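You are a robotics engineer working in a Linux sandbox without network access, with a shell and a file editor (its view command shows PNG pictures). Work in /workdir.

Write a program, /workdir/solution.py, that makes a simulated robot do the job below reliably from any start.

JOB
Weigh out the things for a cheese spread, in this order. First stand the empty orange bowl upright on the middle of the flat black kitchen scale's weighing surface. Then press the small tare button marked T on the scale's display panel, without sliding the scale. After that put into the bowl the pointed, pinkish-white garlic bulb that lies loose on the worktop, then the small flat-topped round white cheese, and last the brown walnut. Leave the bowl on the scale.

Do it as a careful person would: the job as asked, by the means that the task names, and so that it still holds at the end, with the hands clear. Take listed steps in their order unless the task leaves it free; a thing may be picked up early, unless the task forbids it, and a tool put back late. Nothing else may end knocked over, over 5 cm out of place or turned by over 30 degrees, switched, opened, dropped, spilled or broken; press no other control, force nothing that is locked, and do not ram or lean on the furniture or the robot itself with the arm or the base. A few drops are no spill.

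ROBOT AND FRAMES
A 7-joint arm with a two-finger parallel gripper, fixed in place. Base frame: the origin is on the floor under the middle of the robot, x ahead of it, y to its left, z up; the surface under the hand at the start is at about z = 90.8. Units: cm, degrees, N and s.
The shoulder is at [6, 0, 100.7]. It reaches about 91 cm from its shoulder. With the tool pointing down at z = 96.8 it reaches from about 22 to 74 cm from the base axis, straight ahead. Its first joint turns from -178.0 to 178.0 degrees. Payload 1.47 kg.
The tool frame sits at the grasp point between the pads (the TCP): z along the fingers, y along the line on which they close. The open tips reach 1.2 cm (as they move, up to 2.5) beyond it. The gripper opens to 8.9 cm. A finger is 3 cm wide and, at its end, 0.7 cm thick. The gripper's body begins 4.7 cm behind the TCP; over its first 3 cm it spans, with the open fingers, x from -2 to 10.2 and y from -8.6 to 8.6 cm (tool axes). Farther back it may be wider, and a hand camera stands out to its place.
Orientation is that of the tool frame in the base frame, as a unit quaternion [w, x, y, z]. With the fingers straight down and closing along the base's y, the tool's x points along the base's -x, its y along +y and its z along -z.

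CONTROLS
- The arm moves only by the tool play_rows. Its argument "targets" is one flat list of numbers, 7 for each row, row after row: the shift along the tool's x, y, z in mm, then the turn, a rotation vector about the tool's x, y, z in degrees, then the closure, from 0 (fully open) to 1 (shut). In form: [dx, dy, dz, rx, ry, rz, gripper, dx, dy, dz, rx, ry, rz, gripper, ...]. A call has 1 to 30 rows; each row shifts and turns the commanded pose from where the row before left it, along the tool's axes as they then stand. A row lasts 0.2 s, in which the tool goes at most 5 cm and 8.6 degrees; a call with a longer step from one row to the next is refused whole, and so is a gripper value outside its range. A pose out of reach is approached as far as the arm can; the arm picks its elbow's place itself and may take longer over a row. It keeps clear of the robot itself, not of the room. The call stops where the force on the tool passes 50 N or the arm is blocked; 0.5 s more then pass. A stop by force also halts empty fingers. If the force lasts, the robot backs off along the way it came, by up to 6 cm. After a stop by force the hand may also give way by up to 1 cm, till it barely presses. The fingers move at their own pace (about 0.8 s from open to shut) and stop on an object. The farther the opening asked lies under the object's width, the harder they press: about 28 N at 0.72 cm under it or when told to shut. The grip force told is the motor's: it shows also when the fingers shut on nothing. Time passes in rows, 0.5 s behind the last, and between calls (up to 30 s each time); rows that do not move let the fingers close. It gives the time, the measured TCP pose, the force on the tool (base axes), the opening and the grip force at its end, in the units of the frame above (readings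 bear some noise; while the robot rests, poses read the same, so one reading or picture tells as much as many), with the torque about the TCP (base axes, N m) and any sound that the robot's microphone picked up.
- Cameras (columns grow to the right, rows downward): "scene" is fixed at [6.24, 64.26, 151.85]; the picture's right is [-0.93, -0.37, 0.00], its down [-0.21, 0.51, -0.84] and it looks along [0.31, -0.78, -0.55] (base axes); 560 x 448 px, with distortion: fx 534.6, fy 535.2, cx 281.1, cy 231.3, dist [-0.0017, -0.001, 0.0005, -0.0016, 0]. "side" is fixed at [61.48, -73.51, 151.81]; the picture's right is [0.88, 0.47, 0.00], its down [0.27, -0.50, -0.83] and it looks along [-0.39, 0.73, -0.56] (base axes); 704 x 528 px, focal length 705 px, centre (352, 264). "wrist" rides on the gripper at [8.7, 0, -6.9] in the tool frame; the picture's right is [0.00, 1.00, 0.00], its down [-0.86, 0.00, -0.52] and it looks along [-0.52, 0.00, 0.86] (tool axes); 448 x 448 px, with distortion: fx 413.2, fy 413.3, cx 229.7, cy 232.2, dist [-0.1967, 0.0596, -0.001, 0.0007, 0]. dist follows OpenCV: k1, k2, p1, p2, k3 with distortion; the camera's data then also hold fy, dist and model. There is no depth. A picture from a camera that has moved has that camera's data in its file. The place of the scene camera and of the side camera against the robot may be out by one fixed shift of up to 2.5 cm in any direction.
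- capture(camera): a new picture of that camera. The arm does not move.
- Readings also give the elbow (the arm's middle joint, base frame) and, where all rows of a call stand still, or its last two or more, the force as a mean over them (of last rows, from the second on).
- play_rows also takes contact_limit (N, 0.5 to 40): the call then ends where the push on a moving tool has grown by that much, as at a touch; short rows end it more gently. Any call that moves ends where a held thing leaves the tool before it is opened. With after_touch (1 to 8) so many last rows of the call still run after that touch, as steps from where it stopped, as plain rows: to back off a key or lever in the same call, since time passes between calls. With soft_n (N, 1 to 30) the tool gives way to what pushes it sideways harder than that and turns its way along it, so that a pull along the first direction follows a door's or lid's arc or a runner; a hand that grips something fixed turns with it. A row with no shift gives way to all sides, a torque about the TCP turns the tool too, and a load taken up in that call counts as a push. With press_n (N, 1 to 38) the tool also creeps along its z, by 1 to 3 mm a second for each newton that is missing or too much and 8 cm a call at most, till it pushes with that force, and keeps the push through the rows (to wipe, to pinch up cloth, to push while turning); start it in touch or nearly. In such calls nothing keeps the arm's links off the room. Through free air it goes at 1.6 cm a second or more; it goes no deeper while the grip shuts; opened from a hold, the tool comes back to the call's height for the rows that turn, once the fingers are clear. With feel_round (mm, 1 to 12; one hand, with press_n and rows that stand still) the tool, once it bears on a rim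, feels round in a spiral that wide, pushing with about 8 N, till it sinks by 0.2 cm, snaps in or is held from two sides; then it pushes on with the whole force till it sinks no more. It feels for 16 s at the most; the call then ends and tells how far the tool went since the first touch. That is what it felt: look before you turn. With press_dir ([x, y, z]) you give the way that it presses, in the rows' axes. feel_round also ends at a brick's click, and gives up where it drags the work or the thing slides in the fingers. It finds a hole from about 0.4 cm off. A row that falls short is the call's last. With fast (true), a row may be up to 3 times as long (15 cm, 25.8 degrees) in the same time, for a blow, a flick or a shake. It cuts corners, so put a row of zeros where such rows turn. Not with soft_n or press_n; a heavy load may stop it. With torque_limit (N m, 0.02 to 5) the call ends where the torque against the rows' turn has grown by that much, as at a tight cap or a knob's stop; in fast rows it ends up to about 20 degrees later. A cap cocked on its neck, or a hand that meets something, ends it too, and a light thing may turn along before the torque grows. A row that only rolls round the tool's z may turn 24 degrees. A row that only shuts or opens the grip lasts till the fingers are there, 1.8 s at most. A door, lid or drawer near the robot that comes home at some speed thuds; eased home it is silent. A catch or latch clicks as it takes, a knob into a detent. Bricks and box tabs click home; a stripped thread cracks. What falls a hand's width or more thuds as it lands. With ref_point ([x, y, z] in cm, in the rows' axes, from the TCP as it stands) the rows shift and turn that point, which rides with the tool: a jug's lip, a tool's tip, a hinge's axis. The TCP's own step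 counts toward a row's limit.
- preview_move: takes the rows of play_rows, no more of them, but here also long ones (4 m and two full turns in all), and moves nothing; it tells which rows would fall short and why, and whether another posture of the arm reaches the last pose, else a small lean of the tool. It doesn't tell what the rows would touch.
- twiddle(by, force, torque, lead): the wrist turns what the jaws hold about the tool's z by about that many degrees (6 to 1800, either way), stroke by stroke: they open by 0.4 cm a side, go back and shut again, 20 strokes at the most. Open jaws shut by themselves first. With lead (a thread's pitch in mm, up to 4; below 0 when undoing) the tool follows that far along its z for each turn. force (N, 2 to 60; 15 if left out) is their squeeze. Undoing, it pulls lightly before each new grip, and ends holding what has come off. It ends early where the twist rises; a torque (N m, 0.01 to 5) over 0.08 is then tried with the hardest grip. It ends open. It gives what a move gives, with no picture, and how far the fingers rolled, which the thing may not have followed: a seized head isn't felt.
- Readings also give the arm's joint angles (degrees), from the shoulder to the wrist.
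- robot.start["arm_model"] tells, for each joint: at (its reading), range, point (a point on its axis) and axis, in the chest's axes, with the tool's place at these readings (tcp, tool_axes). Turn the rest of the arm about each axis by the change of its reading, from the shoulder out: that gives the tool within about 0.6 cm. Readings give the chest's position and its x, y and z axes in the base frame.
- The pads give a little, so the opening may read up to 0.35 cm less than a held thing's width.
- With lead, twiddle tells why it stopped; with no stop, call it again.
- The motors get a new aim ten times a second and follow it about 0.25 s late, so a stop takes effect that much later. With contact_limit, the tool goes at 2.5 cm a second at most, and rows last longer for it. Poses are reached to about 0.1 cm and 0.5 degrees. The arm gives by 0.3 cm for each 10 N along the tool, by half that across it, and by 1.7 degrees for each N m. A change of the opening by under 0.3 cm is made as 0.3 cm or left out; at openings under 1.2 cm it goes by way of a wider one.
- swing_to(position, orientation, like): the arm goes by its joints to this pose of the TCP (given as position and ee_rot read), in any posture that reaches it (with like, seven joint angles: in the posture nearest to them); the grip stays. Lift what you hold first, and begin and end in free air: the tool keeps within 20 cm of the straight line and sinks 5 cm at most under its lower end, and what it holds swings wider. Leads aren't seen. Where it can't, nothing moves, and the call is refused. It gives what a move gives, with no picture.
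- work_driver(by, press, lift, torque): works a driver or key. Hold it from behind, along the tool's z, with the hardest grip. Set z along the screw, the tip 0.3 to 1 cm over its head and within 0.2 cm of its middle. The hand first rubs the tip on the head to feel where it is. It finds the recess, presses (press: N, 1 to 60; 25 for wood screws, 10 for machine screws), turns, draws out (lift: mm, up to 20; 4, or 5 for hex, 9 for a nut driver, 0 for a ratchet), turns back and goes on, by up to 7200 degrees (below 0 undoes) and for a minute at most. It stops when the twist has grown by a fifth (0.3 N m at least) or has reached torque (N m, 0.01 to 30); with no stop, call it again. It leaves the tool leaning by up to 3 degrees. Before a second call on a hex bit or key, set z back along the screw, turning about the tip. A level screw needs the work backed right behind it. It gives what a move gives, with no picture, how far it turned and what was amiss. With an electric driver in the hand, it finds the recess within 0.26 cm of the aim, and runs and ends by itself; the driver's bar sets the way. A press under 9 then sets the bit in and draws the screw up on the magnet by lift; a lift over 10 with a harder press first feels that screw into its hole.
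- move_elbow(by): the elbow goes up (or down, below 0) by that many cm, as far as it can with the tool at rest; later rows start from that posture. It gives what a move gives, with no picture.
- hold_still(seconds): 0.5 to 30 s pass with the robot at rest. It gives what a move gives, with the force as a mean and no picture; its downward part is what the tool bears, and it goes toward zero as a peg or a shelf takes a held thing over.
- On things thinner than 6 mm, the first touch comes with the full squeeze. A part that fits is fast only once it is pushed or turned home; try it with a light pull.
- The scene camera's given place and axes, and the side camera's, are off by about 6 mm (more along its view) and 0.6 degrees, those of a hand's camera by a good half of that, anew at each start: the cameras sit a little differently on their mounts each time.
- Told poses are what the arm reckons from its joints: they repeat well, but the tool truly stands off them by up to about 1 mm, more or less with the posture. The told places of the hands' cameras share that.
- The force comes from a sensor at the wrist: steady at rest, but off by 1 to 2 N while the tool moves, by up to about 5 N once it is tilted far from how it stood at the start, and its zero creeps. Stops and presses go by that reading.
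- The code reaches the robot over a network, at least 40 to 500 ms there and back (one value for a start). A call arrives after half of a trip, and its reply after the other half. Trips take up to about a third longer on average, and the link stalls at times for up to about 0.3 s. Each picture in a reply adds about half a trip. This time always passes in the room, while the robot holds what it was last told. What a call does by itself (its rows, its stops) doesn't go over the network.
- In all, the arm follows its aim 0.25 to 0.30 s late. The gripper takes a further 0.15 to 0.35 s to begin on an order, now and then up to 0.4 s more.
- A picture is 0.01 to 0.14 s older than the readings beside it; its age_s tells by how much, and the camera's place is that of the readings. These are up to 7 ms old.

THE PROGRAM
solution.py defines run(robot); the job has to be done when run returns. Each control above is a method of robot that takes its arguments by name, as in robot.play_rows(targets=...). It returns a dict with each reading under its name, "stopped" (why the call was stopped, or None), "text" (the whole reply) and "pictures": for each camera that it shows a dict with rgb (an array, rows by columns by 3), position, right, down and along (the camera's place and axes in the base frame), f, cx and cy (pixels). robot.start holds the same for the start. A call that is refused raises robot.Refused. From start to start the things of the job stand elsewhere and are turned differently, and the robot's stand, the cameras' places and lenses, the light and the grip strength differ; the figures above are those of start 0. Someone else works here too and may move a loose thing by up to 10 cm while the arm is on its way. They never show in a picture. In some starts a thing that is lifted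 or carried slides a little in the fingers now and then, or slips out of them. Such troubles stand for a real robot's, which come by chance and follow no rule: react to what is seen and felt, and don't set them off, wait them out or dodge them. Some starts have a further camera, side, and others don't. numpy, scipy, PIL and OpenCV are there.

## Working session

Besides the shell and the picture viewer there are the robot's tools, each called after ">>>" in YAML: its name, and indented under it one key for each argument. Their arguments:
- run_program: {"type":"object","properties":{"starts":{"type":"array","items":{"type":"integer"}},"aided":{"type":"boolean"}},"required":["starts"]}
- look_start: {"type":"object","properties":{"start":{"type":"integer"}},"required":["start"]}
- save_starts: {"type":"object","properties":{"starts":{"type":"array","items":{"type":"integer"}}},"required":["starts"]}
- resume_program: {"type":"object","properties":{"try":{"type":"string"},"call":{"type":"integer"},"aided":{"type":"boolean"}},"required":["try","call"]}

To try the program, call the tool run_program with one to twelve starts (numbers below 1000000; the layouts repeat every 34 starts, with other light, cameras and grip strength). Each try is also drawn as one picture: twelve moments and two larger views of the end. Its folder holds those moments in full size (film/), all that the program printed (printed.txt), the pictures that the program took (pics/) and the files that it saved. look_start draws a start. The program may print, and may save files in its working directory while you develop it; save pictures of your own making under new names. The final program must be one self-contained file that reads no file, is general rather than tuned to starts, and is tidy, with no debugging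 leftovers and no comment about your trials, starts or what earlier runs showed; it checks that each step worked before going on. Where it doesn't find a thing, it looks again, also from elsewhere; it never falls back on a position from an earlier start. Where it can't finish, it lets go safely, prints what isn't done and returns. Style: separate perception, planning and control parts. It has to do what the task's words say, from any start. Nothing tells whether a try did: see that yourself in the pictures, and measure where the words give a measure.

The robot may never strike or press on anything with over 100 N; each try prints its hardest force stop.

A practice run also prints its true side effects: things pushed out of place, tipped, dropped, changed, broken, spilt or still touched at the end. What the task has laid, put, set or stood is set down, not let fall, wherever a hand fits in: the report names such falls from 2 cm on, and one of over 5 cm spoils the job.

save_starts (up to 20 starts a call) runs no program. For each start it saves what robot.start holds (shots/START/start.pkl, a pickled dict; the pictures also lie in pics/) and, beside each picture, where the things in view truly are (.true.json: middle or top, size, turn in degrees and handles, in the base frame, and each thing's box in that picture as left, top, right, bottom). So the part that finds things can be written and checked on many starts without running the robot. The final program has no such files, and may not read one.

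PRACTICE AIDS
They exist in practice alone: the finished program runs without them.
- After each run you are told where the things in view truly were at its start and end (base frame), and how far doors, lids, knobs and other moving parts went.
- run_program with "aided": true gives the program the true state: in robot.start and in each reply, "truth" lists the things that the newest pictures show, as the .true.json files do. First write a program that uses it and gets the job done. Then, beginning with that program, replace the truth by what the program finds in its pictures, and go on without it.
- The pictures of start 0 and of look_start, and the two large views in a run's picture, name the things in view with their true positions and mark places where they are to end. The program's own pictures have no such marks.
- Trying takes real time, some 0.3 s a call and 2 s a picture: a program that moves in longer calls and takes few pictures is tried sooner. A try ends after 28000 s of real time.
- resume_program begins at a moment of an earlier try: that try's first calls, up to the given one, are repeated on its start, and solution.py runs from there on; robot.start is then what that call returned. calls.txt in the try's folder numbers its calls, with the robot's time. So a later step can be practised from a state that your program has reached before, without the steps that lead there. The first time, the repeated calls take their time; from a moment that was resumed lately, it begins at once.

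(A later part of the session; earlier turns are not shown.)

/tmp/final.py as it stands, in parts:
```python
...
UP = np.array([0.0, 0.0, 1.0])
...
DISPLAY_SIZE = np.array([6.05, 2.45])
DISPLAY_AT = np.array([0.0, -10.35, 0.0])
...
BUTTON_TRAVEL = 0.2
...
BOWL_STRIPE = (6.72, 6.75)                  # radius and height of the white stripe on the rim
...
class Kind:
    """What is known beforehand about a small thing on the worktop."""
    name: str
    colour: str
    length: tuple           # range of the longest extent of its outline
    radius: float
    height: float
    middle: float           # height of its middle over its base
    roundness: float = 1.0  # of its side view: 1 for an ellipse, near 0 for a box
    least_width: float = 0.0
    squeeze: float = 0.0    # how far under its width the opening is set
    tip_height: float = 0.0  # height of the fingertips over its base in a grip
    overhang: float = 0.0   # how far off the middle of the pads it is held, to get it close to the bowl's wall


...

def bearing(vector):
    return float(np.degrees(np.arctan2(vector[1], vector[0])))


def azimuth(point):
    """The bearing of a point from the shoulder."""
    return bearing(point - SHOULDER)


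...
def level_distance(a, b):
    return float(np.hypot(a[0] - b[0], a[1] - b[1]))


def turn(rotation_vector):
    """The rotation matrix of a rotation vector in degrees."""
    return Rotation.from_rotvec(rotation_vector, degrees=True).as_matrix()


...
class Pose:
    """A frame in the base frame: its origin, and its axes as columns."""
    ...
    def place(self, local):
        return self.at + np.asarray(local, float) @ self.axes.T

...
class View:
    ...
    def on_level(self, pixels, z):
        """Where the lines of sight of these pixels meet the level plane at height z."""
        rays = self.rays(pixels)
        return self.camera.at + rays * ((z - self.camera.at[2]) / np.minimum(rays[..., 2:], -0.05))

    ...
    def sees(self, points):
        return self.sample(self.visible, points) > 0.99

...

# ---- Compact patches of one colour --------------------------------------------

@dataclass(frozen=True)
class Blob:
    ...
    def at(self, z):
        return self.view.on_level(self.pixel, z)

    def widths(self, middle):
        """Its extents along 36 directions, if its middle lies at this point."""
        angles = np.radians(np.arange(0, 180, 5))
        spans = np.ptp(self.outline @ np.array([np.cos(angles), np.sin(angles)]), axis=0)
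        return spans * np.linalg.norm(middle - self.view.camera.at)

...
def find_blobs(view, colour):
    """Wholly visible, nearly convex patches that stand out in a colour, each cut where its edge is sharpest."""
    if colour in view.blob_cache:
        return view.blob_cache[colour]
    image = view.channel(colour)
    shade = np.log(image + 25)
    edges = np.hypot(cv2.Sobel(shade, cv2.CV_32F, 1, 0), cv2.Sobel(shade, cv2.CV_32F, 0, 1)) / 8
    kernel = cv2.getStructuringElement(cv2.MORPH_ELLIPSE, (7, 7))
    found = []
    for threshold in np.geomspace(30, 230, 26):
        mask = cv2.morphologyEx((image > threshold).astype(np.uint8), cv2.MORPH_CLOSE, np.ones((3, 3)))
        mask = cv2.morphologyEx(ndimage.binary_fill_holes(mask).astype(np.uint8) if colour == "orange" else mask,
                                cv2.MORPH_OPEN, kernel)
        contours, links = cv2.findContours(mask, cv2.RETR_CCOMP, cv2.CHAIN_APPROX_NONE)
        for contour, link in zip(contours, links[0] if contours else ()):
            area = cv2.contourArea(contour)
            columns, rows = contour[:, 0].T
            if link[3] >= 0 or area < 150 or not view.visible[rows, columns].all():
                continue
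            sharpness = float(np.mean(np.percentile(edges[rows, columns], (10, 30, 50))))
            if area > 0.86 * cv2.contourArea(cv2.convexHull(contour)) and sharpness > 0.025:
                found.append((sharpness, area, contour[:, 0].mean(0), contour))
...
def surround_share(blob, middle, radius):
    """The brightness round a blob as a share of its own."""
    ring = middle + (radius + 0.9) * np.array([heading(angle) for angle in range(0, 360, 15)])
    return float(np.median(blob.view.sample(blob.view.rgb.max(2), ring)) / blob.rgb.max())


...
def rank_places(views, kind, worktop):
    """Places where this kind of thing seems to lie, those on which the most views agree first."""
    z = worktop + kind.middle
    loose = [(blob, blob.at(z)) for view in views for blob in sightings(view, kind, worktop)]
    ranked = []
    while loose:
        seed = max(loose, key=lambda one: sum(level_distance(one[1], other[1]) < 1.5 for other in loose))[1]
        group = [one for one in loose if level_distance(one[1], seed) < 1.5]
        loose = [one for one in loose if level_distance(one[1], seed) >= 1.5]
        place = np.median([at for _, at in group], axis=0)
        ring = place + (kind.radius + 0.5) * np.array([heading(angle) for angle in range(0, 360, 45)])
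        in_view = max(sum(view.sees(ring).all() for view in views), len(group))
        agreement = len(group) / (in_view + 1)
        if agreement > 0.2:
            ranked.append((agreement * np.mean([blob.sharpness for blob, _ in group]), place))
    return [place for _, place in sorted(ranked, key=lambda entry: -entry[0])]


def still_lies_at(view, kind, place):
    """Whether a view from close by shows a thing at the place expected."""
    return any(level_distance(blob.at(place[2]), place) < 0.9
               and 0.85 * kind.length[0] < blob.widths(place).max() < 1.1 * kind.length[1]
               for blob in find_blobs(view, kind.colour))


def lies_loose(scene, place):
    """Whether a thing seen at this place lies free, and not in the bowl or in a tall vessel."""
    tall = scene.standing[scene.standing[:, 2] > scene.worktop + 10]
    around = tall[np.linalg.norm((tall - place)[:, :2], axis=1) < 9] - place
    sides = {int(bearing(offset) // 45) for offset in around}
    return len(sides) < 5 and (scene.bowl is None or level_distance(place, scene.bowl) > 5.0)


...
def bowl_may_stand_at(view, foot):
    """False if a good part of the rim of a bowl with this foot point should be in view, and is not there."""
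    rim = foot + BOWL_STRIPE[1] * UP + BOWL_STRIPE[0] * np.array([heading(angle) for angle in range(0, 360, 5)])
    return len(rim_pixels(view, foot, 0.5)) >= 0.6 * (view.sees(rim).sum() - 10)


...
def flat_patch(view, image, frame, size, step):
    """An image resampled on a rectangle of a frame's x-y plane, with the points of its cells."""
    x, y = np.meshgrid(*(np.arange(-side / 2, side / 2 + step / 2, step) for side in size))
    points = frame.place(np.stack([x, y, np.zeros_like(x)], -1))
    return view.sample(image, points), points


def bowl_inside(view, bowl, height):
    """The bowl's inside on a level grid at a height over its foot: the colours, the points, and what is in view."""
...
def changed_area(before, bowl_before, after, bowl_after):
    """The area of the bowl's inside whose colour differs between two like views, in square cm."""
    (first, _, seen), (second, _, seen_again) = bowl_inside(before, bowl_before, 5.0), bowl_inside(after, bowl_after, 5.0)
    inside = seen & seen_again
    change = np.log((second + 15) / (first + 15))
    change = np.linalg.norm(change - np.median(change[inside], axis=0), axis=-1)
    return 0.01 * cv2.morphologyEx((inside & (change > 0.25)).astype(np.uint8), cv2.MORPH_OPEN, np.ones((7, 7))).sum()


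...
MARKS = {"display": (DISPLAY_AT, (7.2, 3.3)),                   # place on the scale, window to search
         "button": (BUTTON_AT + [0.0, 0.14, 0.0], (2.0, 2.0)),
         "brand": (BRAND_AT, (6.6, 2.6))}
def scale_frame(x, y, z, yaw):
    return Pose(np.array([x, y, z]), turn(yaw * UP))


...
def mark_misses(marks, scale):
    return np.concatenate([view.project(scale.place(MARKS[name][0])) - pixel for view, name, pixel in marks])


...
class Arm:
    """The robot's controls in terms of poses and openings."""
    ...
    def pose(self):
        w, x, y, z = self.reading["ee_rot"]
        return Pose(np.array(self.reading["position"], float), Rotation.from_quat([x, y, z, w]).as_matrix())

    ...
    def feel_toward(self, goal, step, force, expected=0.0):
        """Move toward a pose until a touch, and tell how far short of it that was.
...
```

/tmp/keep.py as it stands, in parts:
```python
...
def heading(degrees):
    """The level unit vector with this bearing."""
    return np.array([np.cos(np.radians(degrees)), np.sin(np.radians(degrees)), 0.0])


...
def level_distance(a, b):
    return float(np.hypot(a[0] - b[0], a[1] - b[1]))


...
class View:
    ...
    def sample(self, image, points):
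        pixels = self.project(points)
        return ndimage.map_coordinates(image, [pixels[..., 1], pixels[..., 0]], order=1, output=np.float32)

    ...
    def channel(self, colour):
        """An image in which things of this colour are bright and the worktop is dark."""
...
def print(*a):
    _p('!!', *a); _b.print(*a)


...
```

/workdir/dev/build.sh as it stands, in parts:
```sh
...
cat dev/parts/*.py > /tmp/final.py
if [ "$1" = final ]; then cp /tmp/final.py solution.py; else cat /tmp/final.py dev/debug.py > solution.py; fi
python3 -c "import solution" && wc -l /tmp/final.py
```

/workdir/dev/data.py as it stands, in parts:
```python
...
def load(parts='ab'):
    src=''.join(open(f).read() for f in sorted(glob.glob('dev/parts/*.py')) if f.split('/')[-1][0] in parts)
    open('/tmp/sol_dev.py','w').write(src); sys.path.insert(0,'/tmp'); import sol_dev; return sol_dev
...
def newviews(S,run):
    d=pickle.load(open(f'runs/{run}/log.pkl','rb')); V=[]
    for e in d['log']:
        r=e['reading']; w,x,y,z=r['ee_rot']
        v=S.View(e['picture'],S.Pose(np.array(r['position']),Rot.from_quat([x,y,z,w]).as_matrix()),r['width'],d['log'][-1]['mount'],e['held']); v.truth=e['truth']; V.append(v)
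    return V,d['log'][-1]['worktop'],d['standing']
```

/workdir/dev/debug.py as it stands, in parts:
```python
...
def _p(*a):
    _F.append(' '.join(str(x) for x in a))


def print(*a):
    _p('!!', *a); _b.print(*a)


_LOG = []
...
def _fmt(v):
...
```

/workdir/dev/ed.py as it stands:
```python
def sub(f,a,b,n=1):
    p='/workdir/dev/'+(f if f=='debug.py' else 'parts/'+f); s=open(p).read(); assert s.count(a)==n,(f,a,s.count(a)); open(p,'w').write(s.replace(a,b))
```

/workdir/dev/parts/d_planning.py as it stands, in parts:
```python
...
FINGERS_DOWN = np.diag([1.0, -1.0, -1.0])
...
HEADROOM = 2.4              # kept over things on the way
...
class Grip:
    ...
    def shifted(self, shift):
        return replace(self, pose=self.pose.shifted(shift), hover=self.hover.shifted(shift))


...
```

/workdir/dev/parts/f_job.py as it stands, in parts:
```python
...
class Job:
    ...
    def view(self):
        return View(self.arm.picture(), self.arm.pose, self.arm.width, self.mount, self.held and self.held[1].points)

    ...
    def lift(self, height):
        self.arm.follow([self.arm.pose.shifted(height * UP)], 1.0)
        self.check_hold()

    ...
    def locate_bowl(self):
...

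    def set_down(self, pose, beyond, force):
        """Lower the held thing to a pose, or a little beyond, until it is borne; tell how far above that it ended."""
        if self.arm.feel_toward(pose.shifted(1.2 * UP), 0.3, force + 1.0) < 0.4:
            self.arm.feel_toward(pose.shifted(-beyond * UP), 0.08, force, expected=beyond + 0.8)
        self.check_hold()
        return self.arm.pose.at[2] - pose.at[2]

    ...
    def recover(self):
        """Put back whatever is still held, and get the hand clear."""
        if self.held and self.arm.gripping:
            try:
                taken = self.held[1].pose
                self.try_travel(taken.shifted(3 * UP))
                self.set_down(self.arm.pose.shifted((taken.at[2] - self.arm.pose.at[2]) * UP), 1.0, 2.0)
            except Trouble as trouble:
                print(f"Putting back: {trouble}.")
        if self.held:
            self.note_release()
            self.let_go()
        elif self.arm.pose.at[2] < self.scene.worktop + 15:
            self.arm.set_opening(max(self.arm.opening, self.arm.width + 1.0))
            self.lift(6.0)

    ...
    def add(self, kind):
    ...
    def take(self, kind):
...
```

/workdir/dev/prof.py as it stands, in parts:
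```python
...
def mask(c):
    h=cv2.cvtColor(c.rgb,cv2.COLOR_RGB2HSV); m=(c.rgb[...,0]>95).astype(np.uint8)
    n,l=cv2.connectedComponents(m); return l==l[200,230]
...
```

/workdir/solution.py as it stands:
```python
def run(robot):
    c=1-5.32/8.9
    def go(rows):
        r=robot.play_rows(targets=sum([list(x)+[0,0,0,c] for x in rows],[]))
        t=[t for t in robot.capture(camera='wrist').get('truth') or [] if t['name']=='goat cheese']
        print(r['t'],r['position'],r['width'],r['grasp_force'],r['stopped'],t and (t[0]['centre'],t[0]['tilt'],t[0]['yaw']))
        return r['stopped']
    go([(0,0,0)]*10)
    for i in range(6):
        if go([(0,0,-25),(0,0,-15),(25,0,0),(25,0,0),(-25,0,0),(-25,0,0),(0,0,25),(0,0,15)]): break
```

>>> resume_program:
  try: "016_start21"
  call: 156
  aided: true

```text
start 21: the program ran to its end; ended at 251 s after 4 calls; force stops 0; side effects: goat cheese was dropped, not set down; goat cheese was let fall 6 cm into its place; picture: runs/018_start21/film.png
truly, at the start (base frame, cm): cereal bowl middle [46.3, 10.7, 94.6], turned 65.0 degrees; kitchen scale pan top [38.1, 30.1, 92.9], turned -87.0 degrees; kitchen scale tare button middle [28.0, 24.1, 93.0], slid to -0.0 (shut 0.0, open 0.2); garlic middle [35.7, -29.9, 93.4], turned 138.0 degrees; goat cheese middle [42.9, -21.8, 92.6], turned 93.0 degrees; walnut middle [40.9, -8.7, 92.2], turned -148.0 degrees; herb tin middle [51.1, -17.3, 93.4], turned 3.0 degrees
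truly, at the end (base frame, cm): cereal bowl middle [38.0, 30.1, 96.4], turned 96.0 degrees; kitchen scale tare button middle [28.0, 24.1, 93.0], slid to -0.0 (shut 0.0, open 0.2); garlic middle [39.0, 31.3, 96.7], turned -95.0 degrees; goat cheese middle [44.4, -21.1, 92.6], turned 121.0 degrees; walnut middle [40.9, -8.7, 92.2], turned -148.0 degrees; herb tin middle [51.3, -17.2, 93.4], turned 3.0 degrees; kitchen roll holder middle [81.2, -34.9, 105.8], turned -177.0 degrees; garlic middle [75.0, 5.0, 93.4], turned -100.0 degrees; garlic jar middle [73.6, 9.8, 98.1], turned -177.0 degrees; garlic jar lid middle [73.6, 9.8, 106.7], turned -177.0 degrees; garlic middle [77.5, 8.6, 93.5], turned -37.0 degrees; garlic middle [73.2, 13.2, 93.6], turned 29.0 degrees
truly, parts that move: kitchen scale tare button slides from 0 (shut) to 2 (open) mm: -0 at the start, -0 to -0 on the way, -0 at the end
248.3 [42.82, -21.82, 96.38] 5.79 17.6 None ([42.9, -21.8, 95.0], 0, 93.0)
250.4 [45.77, -20.05, 100.38] 5.28 0.1 stopped in row 5: the held thing left the tool; the commanded pose is now the measured one ([44.4, -21.1, 92.6], 0, 121.0)
```

```bash
cd /workdir && cp /tmp/keep.py solution.py; cat > dev/t_still.py <<'E'
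import sys,time,re; sys.path.insert(0,'dev')
from data import *
S=load('abcd'); np.set_printoptions(precision=2,suppress=True,linewidth=200)
def circle(m,r,step=15): return m+r*np.array([S.heading(a) for a in range(0,360,step)])
def score(v,kind,place):
    im=v.channel('brown')
    inner=v.sample(im,circle(place,kind.radius-0.7)); outer=v.sample(im,circle(place,kind.radius+1.5))
    return (np.percentile(inner,10)+5)/(np.percentile(outer,35)+5)
K={'garlic':(S.GARLIC,'garlic'),'cheese':(S.CHEESE,'goat cheese'),'walnut':(S.WALNUT,'walnut')}
res={k:([],[],[],[]) for k in K}
for d in sorted(glob.glob('runs/01[346]_*')):
    run=d[5:]; V,z,st=newviews(S,run)
    for l in open(d+'/trace.txt'):
        if l.startswith('>> take'): k=l.split()[2]
        if l.strip().startswith('pic '): i=int(l.split()[1])
        if '= triangulate' in l: p=np.array(re.search(r'\[(.*?)\]',l)[1].split(),float)
        if 'still_lies_at' in l:
            kind,n=K[k]; p[2]=z+kind.middle; off=S.level_distance(p,V[i].truth[n]['centre'])
            if off<0.6:
                res[k][0].append(score(V[i],kind,p))
                for j,sh in ((1,1.2),(2,2.0),(3,7)): res[k][j].extend(score(V[i],kind,p+sh*S.heading(a)) for a in range(0,360,60))
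for k,r in res.items():
    print(k,'present',np.percentile(r[0],(0,3,10,50)),'| 1.2:',np.percentile(r[1],(50,80,95)),'| 2:',np.percentile(r[2],(50,80,95,100)),'| 7:',np.percentile(r[3],(50,95,99,100)))
E
python3 dev/t_still.py
```

```text
garlic present [2.   2.2  2.34 3.2 ] | 1.2: [0.91 1.04 1.34] | 2: [0.88 0.96 1.05 1.23] | 7: [ 1.    6.05  9.67 13.45]
cheese present [2.46 2.74 2.93 3.4 ] | 1.2: [0.93 2.24 4.13] | 2: [0.86 0.94 1.02 1.56] | 7: [ 0.96  7.36 11.09 15.15]
walnut present [1.26 1.41 1.61 2.21] | 1.2: [0.86 0.98 1.15] | 2: [0.84 0.93 1.03 1.21] | 7: [ 1.02  8.91 14.78 24.78]
```

```bash
cd /workdir && for k in garlic cheese walnut; do echo $k $(grep -h -A6 ">> is_in_bowl $k" runs/01[346]_*/trace.txt | grep changed_area | awk '{print int($3+0.5)}' | sort -n | tr '\n' ' '); done; grep -h "= calibrate" runs/01[346]_*/trace.txt | awk '{print $NF}' | sort | tr -d ')' | tr '\n' ' '; python3 -m pyflakes /tmp/final.py 2>&1 | head; awk 'length>120{print FILENAME": "FNR": "length}' dev/parts/*.py | wc -l
```

```text
garlic
cheese 0 0 0 0 0
walnut
0.25 0.25 0.26 0.27 0.28 0.28 0.28 0.28 0.29 0.29 0.29 0.29 0.30 0.30 0.30 0.30 0.30 0.31 0.31 0.31 0.32 0.33 0.34 0.34 0.36 0.37 0.38 0.45 
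python3.13: No module named pyflakes
17
```

```bash
cd /workdir && for k in garlic cheese walnut; do echo $k $(grep -h -A9 ">> is_in_bowl $k" runs/01[346]_*/trace.txt | grep changed_area | awk '{print int($3+0.5)}' | sort -n | tr '\n' ' '); done; awk 'length>120{print FILENAME": "FNR": "$0}' dev/parts/*.py | sed 's/dev.parts.//'; sed -n '/The steps, and their checks/,$p' dev/parts/f_job.py
```

```text
garlic 0 39 40 41 41 42 42 42 42 42 42 42 43 43 44 44 45 45 45 45 45 46 47 49 52 52 53 57 59
cheese 0 0 0 0 0 0 0 0 54 56 56 57 58 58 58 58 58 59 59 59 59 59 60 60 60 60 60 61 61 61 62 62 63 63 63 68
walnut 20 20 20 21 21 21 22 22 22 22 22 22 22 22 23 23 23 24 24 24 25 25 25 26 26 26 27 27
b_perception.py: 67:         hidden = [[(x, side * (opening / 2 + y), z) for x in (-1.8, 1.8) for z, thick in sections for y in (-0.3, thick)]
c_perception2.py: 148:     """Points, against the bowl's base, on the pale things in it, taken as rounded bodies with their middle at a height."""
c_perception2.py: 152:     mask = cv2.morphologyEx(mask.astype(np.uint8), cv2.MORPH_OPEN, cv2.getStructuringElement(cv2.MORPH_ELLIPSE, (17, 17))) > 0
c_perception2.py: 159:     (first, _, seen), (second, _, seen_again) = bowl_inside(before, bowl_before, 5.0), bowl_inside(after, bowl_after, 5.0)
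c_perception2.py: 225:             if np.abs(sorted(size, reverse=True) - DISPLAY_SIZE).max() > 0.55 or cv2.contourArea(hull) < 0.84 * np.prod(size):
c_perception2.py: 236:     """The camera's mounting error and the scale's frame from marks seen from several sides, and the misfit in pixels."""
c_perception2.py: 242:         return np.r_[mark_misses(marks, scale_frame(*x[6:])) / 0.4, x[:3] / 0.3, x[3:6] / 0.35, (x[8] - scale.at[2]) / 3.0]
c_perception2.py: 250:     patch, _ = flat_patch(view, view.channel("white"), Pose(scale.place(DISPLAY_AT), scale.axes), DISPLAY_SIZE - 0.3, 0.03)
c_perception2.py: 252:     signs = [part[0] for part in ndimage.find_objects(ndimage.label(ink.sum(0) > 3)[0]) if part[0].stop - part[0].start > 6]
c_perception2.py: 330:         points = points[(np.linalg.norm((points - middle)[:, :2], axis=1) > radius) | (points[:, 2] > scene.worktop + height)]
d_planning.py: 21:     return np.array([radius * heading(angle) + height * UP for radius, height in profile for angle in range(0, 360, 15)])
d_planning.py: 38:         solid(1.4, (tip - 3.7, -1.5, 1.5, half, half + 1.6), (-6.0, -2.0, 2.0, half, half + 4.2), (-8.5, -2.0, 2.0, 4.0, 5.5))])
d_planning.py: 154:         axes = turn((first_yaw + share * (last_yaw - first_yaw)) * UP) @ turn(first_lean + share * (last_lean - first_lean))
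d_planning.py: 169:         least = np.maximum(heights.min() if carrying else heights, heights + terrain.worktop + 3.6 - clouds[..., 2].min(1))
e_control.py: 87:         """Bring the fingers to an opening; a small change goes by way of a wider one, as it would not be made exactly."""
f_job.py: 282:         return pixel is not None and level_distance(view.on_level(pixel, scale.at[2]), scale.place(MARKS[name][0])) < 0.7
f_job.py: 308:         self.arm.feel_toward(press.shifted(-(BUTTON_TRAVEL + 0.5 + 0.03 * force) * UP), 0.08, force, expected=1.1 + 0.03 * force)
    # ---- The steps, and their checks ------------------------------------------

    def stand_bowl(self):
        scene, arm = self.scene, self.arm
        self.locate_bowl()
        grips = rim_grips(Terrain(scene, ("bowl",)), scene.bowl)
        grip = self.travel_to_first(grips, lambda grip: (grip.hover.backed(6.0), grip.pose))
        arm.set_opening(grip.opening)
        for back in (6.0, 0.0):
            arm.follow([grip.hover.backed(back)], 2.0)
            foot = fit_bowl(self.view(), scene.bowl)
            self.expect("bowl", scene.bowl, foot is not None)
            if foot is not None:
                grip, scene.bowl = grip.shifted(foot - scene.bowl), foot
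        arm.follow([grip.hover], 1.0)
        self.reach_in(grip)
        arm.set_opening(1.8)
        arm.set_opening(0.0)
        if not arm.gripping or arm.width > 1.4:
            arm.set_opening(grip.opening)
            raise Trouble("the rim is not between the fingers")
        self.held, scene.bowl, pinched = ("bowl", grip), None, arm.width
        self.lift(2.5)

        settings = bowl_settings(Terrain(scene), grip, scene.scale.at)
        setting = self.travel_to_first(settings, lambda pose: (pose.shifted(2.6 * UP), pose))
        sliding = arm.width < 0.65 * pinched        # the wall thins toward the rim; if so, lose no time
        if not sliding and not any(self.sees_mark(setting, name) for name in ("brand", "display")):
            raise Trouble("the scale is not where it was")
        self.travel_to_first([setting], lambda pose: (pose.shifted(2.6 * UP),))
        self.set_down(setting, 1.0, 2.0)
        self.note_release()
        self.let_go()

    def sees_mark(self, setting, name):
        """Whether, with the bowl in the hand, a mark of the scale is found at its place."""
        scale = self.scene.scale
        pose = mark_pose(setting, scale, name, np.sign(self.held[1].middle[1]))
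        if Terrain(self.scene).rise(pose.place(self.hand_and_load()), 2.4) > 0 or not self.try_travel(pose):
            return False
        view = self.view()
        pixel = find_mark(view, scale, name)
        return pixel is not None and level_distance(view.on_level(pixel, scale.at[2]), scale.place(MARKS[name][0])) < 0.7

    def is_centred(self, within):
        _, foot = self.look_at_scale()
        return foot is not None and level_distance(foot, self.scene.scale.at) < within

    def keep_centred(self):
        """Stand the bowl anew if it was last seen off the middle of the scale."""
        if self.scene.bowl is None or level_distance(self.scene.bowl, self.scene.scale.at) > self.SHIFTED:
            self.stand_bowl()
            self.note_contents(*self.look_at_scale())

    def note_contents(self, view, foot):
        if foot is None:
            raise Trouble("the bowl was not seen on the scale")
        self.last_look = view, foot
        self.scene.contents = pale_contents(view, foot)

    def press_tare(self):
        self.keep_centred()
        force = min(4.5 * 1.7 ** self.presses, 35.0)
        self.arm.set_opening(0.0)
        presses = button_presses(Terrain(self.scene, ("scale",)), self.scene.scale)
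        press = self.travel_to_first(presses, lambda pose: (pose.shifted(3 * UP), pose))
        self.arm.feel_toward(press.shifted(0.8 * UP), 0.3, 3.0)
        self.presses += 1
        self.arm.feel_toward(press.shifted(-(BUTTON_TRAVEL + 0.5 + 0.03 * force) * UP), 0.08, force, expected=1.1 + 0.03 * force)
        self.lift(4.0)

    def is_tared(self):
        view, foot = self.look_at_scale()
        self.note_contents(view, foot)
        return self.presses > 0 and self.scene.over_scale(foot) and display_shows_zero(view, self.scene.scale)

    def add(self, kind):
        self.keep_centred()
        self.take(kind)
        scene, arm, grip = self.scene, self.arm, self.held[1]
        places = bowl_places(Terrain(scene), scene.bowl, kind, grip, arm.width + RELEASE)

        def over_bowl(pose):
            return pose.shifted((scene.bowl[2] + BOWL_HEIGHT + 2.5 - pose.place(grip.points)[:, 2].min()) * UP)

        pose = self.travel_to_first(places, lambda pose: (over_bowl(pose), pose))
        self.expect("bowl", scene.bowl, bowl_may_stand_at(self.view(), scene.bowl))
        above = self.set_down(pose, 1.5, 1.2)
        if above > 3.0:
            raise Trouble("something is in the way over the bowl")
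        if above < -0.3:        # the fingers may be against the wall: give them room to open
            self.lift(0.3)
        self.note_release()
        self.let_go()

    def take(self, kind):
        scene, arm = self.scene, self.arm
        blob = self.locate(kind)
        without = (kind, "scale") if scene.over_scale(scene.places[kind]) else (kind,)
        grips = thing_grips(Terrain(scene, without), kind, scene.places[kind], blob)
        grip = self.travel_to_first(grips, lambda grip: (grip.hover.shifted(4 * UP), grip.pose))
        arm.raise_elbow()
        self.expect(kind, scene.places[kind], still_lies_at(self.view(), kind, scene.places[kind]))
        arm.follow([grip.hover], 1.5)
        arm.set_opening(grip.opening)
        self.expect(kind, scene.places[kind], still_lies_at(self.view(), kind, scene.places[kind]))
        self.reach_in(grip)
        if not arm.close_gently(grip.width + 0.5, max(kind.least_width, grip.width - 1.5), kind.squeeze):
            arm.set_opening(grip.opening)
            raise Trouble("the fingers closed on nothing")
        self.held = kind, grip
        del scene.places[kind]
        self.lift(2.5)

    def is_in_bowl(self, kind):
        view, foot = self.look_at_scale()
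        if foot is None or changed_area(*self.last_look, view, foot) < kind.radius ** 2:
            return False
        self.note_contents(view, foot)
        released = self.scene.places.pop(kind, foot) - foot
        if kind is CHEESE:      # it leans on the garlic, with its edge raised
            self.scene.contents[np.linalg.norm((self.scene.contents - released)[:, :2], axis=1) < 4.0, 2] += 1.6
        return True

    # ---- Running them ---------------------------------------------------------

    def attempt(self, action, what):
        """Run an action; after a trouble, tell of it and get the hand free.  Return what the action gave."""
        try:
            return action()
        except (Trouble, self.arm.robot.Refused) as trouble:
            print(f"To {what}: {trouble}.")
        try:
            self.recover()
        except (Trouble, self.arm.robot.Refused) as trouble:
            print(f"To get clear: {trouble}.")
        return None

    def achieve(self, what, action, check):
        for _ in range(self.ATTEMPTS):
            self.attempt(action, what)
            if self.attempt(check, what):
                return True
        return False

    def run(self):
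        steps = [("find the scale", self.survey, lambda: self.scene.scale is not None),
                 ("stand the bowl on the middle of the scale", self.stand_bowl, partial(self.is_centred, self.CENTRED)),
                 ("press the tare button", self.press_tare, self.is_tared),
                 *((f"put the {kind.name} into the bowl", partial(self.add, kind), partial(self.is_in_bowl, kind))
                   for kind in (GARLIC, CHEESE, WALNUT)),
                 ("leave the bowl on the scale", self.keep_centred, partial(self.is_centred, self.SHIFTED))]
        for number, step in enumerate(steps):
            if not self.achieve(*step):
                print("Not done: " + "; ".join(what for what, _, _ in steps[number:]) + ".")
                return
        print("Done: the bowl stands on the tared scale with the garlic, the cheese and the walnut in it.")


def run(robot):
    Job(robot).run()
```

```bash
cd /workdir && python3 - <<'E'
import sys; sys.path.insert(0,'dev')
from ed import sub
a,b,c,d,e,f='a_base.py b_perception.py c_perception2.py d_planning.py e_control.py f_job.py'.split()
sub(a,'''def bearing(vector):''','''def circle(middle, radius, step=15):
    """Points on a level circle, this many degrees apart."""
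    return middle + radius * np.array([heading(angle) for angle in range(0, 360, step)])


def bearing(vector):''')
sub(a,'''    return float(np.hypot(a[0] - b[0], a[1] - b[1]))''','''    return np.linalg.norm((a - b)[..., :2], axis=-1)''')
sub(a,'''    length: tuple           # range of the longest extent of its outline
    radius: float
    height: float
    middle: float           # height of its middle over its base
    roundness: float = 1.0  # of its side view: 1 for an ellipse, near 0 for a box
    least_width: float = 0.0
    squeeze: float = 0.0    # how far under its width the opening is set
    tip_height: float = 0.0  # height of the fingertips over its base in a grip
    overhang: float = 0.0   # how far off the middle of the pads it is held, to get it close to the bowl's wall
''','''    length: tuple               # range of the longest extent of its outline
    radius: float
    height: float
    middle: float               # height of its middle over its base
    roundness: float = 1.0      # of its side view: 1 for an ellipse, near 0 for a box
    least_width: float = 0.0
    squeeze: float = 0.0        # how far under its width the opening is set
    tip_height: float = 0.0     # height of the fingertips over its base in a grip
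    overhang: float = 0.0       # how far off the middle of the pads it is held, to get it close to the bowl's wall
''')
sub(b,'''        hidden = [[(x, side * (opening / 2 + y), z) for x in (-1.8, 1.8) for z, thick in sections for y in (-0.3, thick)]
''','''        hidden = [[(x, side * (opening / 2 + y), z) for z, thick in sections for x in (-1.8, 1.8) for y in (-0.3, thick)]
'''.replace('for z, thick in sections for x in (-1.8, 1.8) for y in (-0.3, thick)]','\n                   for z, thickness in sections for x in (-1.8, 1.8) for y in (-0.3, thickness)]').replace('z) \n','z)\n'))
sub(b,'''# ---- Compact patches of one colour --------------------------------------------
''','''def opened(mask, size):
    """A mask without its parts that are narrower than this many cells."""
    disc = cv2.getStructuringElement(cv2.MORPH_ELLIPSE, (size, size))
    return cv2.morphologyEx(mask.astype(np.uint8), cv2.MORPH_OPEN, disc)


# ---- Compact patches of one colour --------------------------------------------
''')
sub(b,'''    kernel = cv2.getStructuringElement(cv2.MORPH_ELLIPSE, (7, 7))
''','')
sub(b,'''        mask = cv2.morphologyEx(ndimage.binary_fill_holes(mask).astype(np.uint8) if colour == "orange" else mask,
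                                cv2.MORPH_OPEN, kernel)
''','''        mask = opened(ndimage.binary_fill_holes(mask) if colour == "orange" else mask, 7)
''')
sub(c,'''    ring = middle + (radius + 0.9) * np.array([heading(angle) for angle in range(0, 360, 15)])
    return float(np.median(blob.view.sample(blob.view.rgb.max(2), ring)) / blob.rgb.max())
''','''    return float(np.median(blob.view.sample(blob.view.rgb.max(2), circle(middle, radius + 0.9))) / blob.rgb.max())
''')
sub(c,'''        ring = place + (kind.radius + 0.5) * np.array([heading(angle) for angle in range(0, 360, 45)])
        in_view = max(sum(view.sees(ring).all() for view in views), len(group))
''','''        in_view = max(sum(view.sees(circle(place, kind.radius + 0.5, 45)).all() for view in views), len(group))
''')
sub(c,'''    """Whether a view from close by shows a thing at the place expected."""
    return any(level_distance(blob.at(place[2]), place) < 0.9
               and 0.85 * kind.length[0] < blob.widths(place).max() < 1.1 * kind.length[1]
               for blob in find_blobs(view, kind.colour))
''','''    """Whether, all round, it is brighter just inside a thing's expected outline than on the worktop beside it."""
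    image = view.channel("brown")
    inner, outer = (view.sample(image, circle(place, kind.radius + offset)) + 5 for offset in (-0.7, 1.5))
    return np.percentile(inner, 10) > 1.25 * np.percentile(outer, 35)
''')
sub(c,'tall[np.linalg.norm((tall - place)[:, :2], axis=1) < 9]','tall[level_distance(tall, place) < 9]')
sub(c,'''    rim = foot + BOWL_STRIPE[1] * UP + BOWL_STRIPE[0] * np.array([heading(angle) for angle in range(0, 360, 5)])
''','''    rim = circle(foot + BOWL_STRIPE[1] * UP, BOWL_STRIPE[0], 5)
''')
sub(c,'"""Points, against the bowl\'s base, on the pale things in it, taken as rounded bodies with their middle at a height."""','"""Points, against the bowl\'s base, on the pale things in it, taken as rounded bodies centred at a height."""')
sub(c,'''    mask = cv2.morphologyEx(mask.astype(np.uint8), cv2.MORPH_OPEN, cv2.getStructuringElement(cv2.MORPH_ELLIPSE, (17, 17))) > 0
''','''    mask = opened(mask, 17) > 0
''')
sub(c,'''    (first, _, seen), (second, _, seen_again) = bowl_inside(before, bowl_before, 5.0), bowl_inside(after, bowl_after, 5.0)
''','''    first, _, seen = bowl_inside(before, bowl_before, 5.0)
    second, _, seen_again = bowl_inside(after, bowl_after, 5.0)
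''')
sub(c,'0.01 * cv2.morphologyEx((inside & (change > 0.25)).astype(np.uint8), cv2.MORPH_OPEN, np.ones((7, 7))).sum()','0.01 * opened(inside & (change > 0.25), 9).sum()')
sub(c,'''            if np.abs(sorted(size, reverse=True) - DISPLAY_SIZE).max() > 0.55 or cv2.contourArea(hull) < 0.84 * np.prod(size):
''','''            wrong_size = np.abs(sorted(size, reverse=True) - DISPLAY_SIZE).max() > 0.55
            if wrong_size or cv2.contourArea(hull) < 0.84 * np.prod(size):
''')
sub(c,'"""The camera\'s mounting error and the scale\'s frame from marks seen from several sides, and the misfit in pixels."""','"""The camera\'s mounting error, the scale\'s frame and the misfit in pixels, from marks seen from several sides."""')
sub(c,'''        return np.r_[mark_misses(marks, scale_frame(*x[6:])) / 0.4, x[:3] / 0.3, x[3:6] / 0.35, (x[8] - scale.at[2]) / 3.0]
''','''        priors = np.r_[x[:3] / 0.3, x[3:6] / 0.35, (x[8] - scale.at[2]) / 3.0]
        return np.r_[mark_misses(marks, scale_frame(*x[6:])) / 0.4, priors]
''')
sub(c,'''    patch, _ = flat_patch(view, view.channel("white"), Pose(scale.place(DISPLAY_AT), scale.axes), DISPLAY_SIZE - 0.3, 0.03)
''','''    display = Pose(scale.place(DISPLAY_AT), scale.axes)
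    patch, _ = flat_patch(view, view.channel("white"), display, DISPLAY_SIZE - 0.3, 0.03)
''')
sub(c,'''    signs = [part[0] for part in ndimage.find_objects(ndimage.label(ink.sum(0) > 3)[0]) if part[0].stop - part[0].start > 6]
''','''    runs = ndimage.find_objects(ndimage.label(ink.sum(0) > 3)[0])
    signs = [columns for columns, in runs if columns.stop - columns.start > 6]
''')
sub(c,'(np.linalg.norm((points - middle)[:, :2], axis=1) > radius)','(level_distance(points, middle) > radius)')
sub(d,'np.array([radius * heading(angle) + height * UP for radius, height in profile for angle in range(0, 360, 15)])','np.vstack([circle(height * UP, radius) for radius, height in profile])')
sub(d,'''(-6.0, -2.0, 2.0, half, half + 4.2), (-8.5''','''(-6.0, -2.0, 2.0, half, half + 4.2),
              (-8.5''')
sub(d,'''        axes = turn((first_yaw + share * (last_yaw - first_yaw)) * UP) @ turn(first_lean + share * (last_lean - first_lean))
        poses.append(Pose(at - pull * np.sin(np.pi * share) * heading(azimuth(at)), axes @ FINGERS_DOWN))
''','''        at = at - pull * np.sin(np.pi * share) * heading(azimuth(at))
        yaw, lean = first_yaw + share * (last_yaw - first_yaw), first_lean + share * (last_lean - first_lean)
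        poses.append(Pose(at, turn(yaw * UP) @ turn(lean) @ FINGERS_DOWN))
''')
sub(d,'''        least = np.maximum(heights.min() if carrying else heights, heights + terrain.worktop + 3.6 - clouds[..., 2].min(1))
''','''        over_worktop = heights + terrain.worktop + 1.5 * HEADROOM - clouds[..., 2].min(1)
        least = np.maximum(heights.min() if carrying else heights, over_worktop)
''')
sub(e,'"""Bring the fingers to an opening; a small change goes by way of a wider one, as it would not be made exactly."""','"""Bring the fingers to an opening; a change too small to be made exactly goes by way of a wider one."""')
sub(f,'''        return pixel is not None and level_distance(view.on_level(pixel, scale.at[2]), scale.place(MARKS[name][0])) < 0.7
''','''        expected = scale.place(MARKS[name][0])
        return pixel is not None and level_distance(view.on_level(pixel, expected[2]), expected) < 0.7
''')
sub(f,'''        self.arm.feel_toward(press.shifted(-(BUTTON_TRAVEL + 0.5 + 0.03 * force) * UP), 0.08, force, expected=1.1 + 0.03 * force)
''','''        depth = BUTTON_TRAVEL + 0.5 + 0.03 * force      # the arm gives as it presses
        self.arm.feel_toward(press.shifted(-depth * UP), 0.08, force, expected=depth + 0.4)
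''')
sub(f,'self.scene.contents[np.linalg.norm((self.scene.contents - released)[:, :2], axis=1) < 4.0, 2]','self.scene.contents[level_distance(self.scene.contents, released) < 4.0, 2]')
sub(f,'''        except (Trouble, self.arm.robot.Refused) as trouble:
            print(f"To {what}: {trouble}.")''','''        except Exception as trouble:        # whatever it is, the hand must not stay as it is
            print(f"Trying to {what}: {trouble}.")''')
sub(f,'''        except (Trouble, self.arm.robot.Refused) as trouble:
            print(f"To get clear: {trouble}.")''','''        except Exception as trouble:
            print(f"Trying to get clear: {trouble}.")''')
sub(f,'print(f"Putting back: {trouble}.")','print(f"Trying to put it back: {trouble}.")')
sub(f,'''    def stand_bowl(self):
        scene, arm = self.scene, self.arm
        self.locate_bowl()
''','''    def take_bowl(self):
        """Pinch the bowl's wall and lift it; return the width of the pinch."""
        scene, arm = self.scene, self.arm
        self.locate_bowl()
''')
sub(f,'''        self.lift(2.5)

        settings =''','''        self.lift(2.5)
        return pinched

    def stand_bowl(self):
        pinched = self.take_bowl()
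        scene, arm, grip = self.scene, self.arm, self.held[1]
        settings =''')
# move the two "take" methods to their section
s=open('dev/parts/'+f).read()
def cut(s,a,b):
    i=s.index(a); j=s.index(b,i); return s[:i]+s[j:], s[i:j]
s,tb=cut(s,'    def take_bowl','    def stand_bowl'); s,tk=cut(s,'    def take(self','    def is_in_bowl')
tk=tk.replace('kind):\n','kind):\n        """Grip a small thing gently and lift it."""\n',1)
s=s.replace('    def set_down(',tb+tk+'    def set_down(')
open('dev/parts/'+f,'w').write(s)
s=open('dev/debug.py').read()
s=s.replace("def print(*a):\n","def print(*a):\n    import sys, traceback\n    if sys.exc_info()[0] and sys.exc_info()[0] is not Trouble: _b.print(traceback.format_exc()[-700:])\n")
open('dev/debug.py','w').write(s)
open('dev/inject.py','w').write('''

# ---------------- development only: drop each thing once on the way
import random as _random
_dropped = set()
_play = Arm.play
_JOB = []
_init = Job.__init__


def _init2(self, robot):
    _init(self, robot); _JOB.append(self)


def _play2(self, path, step, **guard):
    held = _JOB[0].held
    if held and len(path) > 5 and held[0] not in _dropped:
        _dropped.add(held[0])
        k = max(1, len(path) - _random.randint(*((3, 10) if held[0] == 'bowl' else (7, 16))))
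        _play(self, path[:k], step)
        self.opening = min(self.opening + 2.5, 8.9)
        _play(self, path[k:k + 1], 0.4)
        _p('INJECTED drop of', _fmt(held[0]), self.pose.at)
        return 'injected drop'
    return _play(self, path, step, **guard)


Job.__init__, Arm.play = _init2, _play2
''')
E
dev/build.sh; cat dev/inject.py >> solution.py; awk 'length>120' /tmp/final.py
```

```text
1482 /tmp/final.py
```

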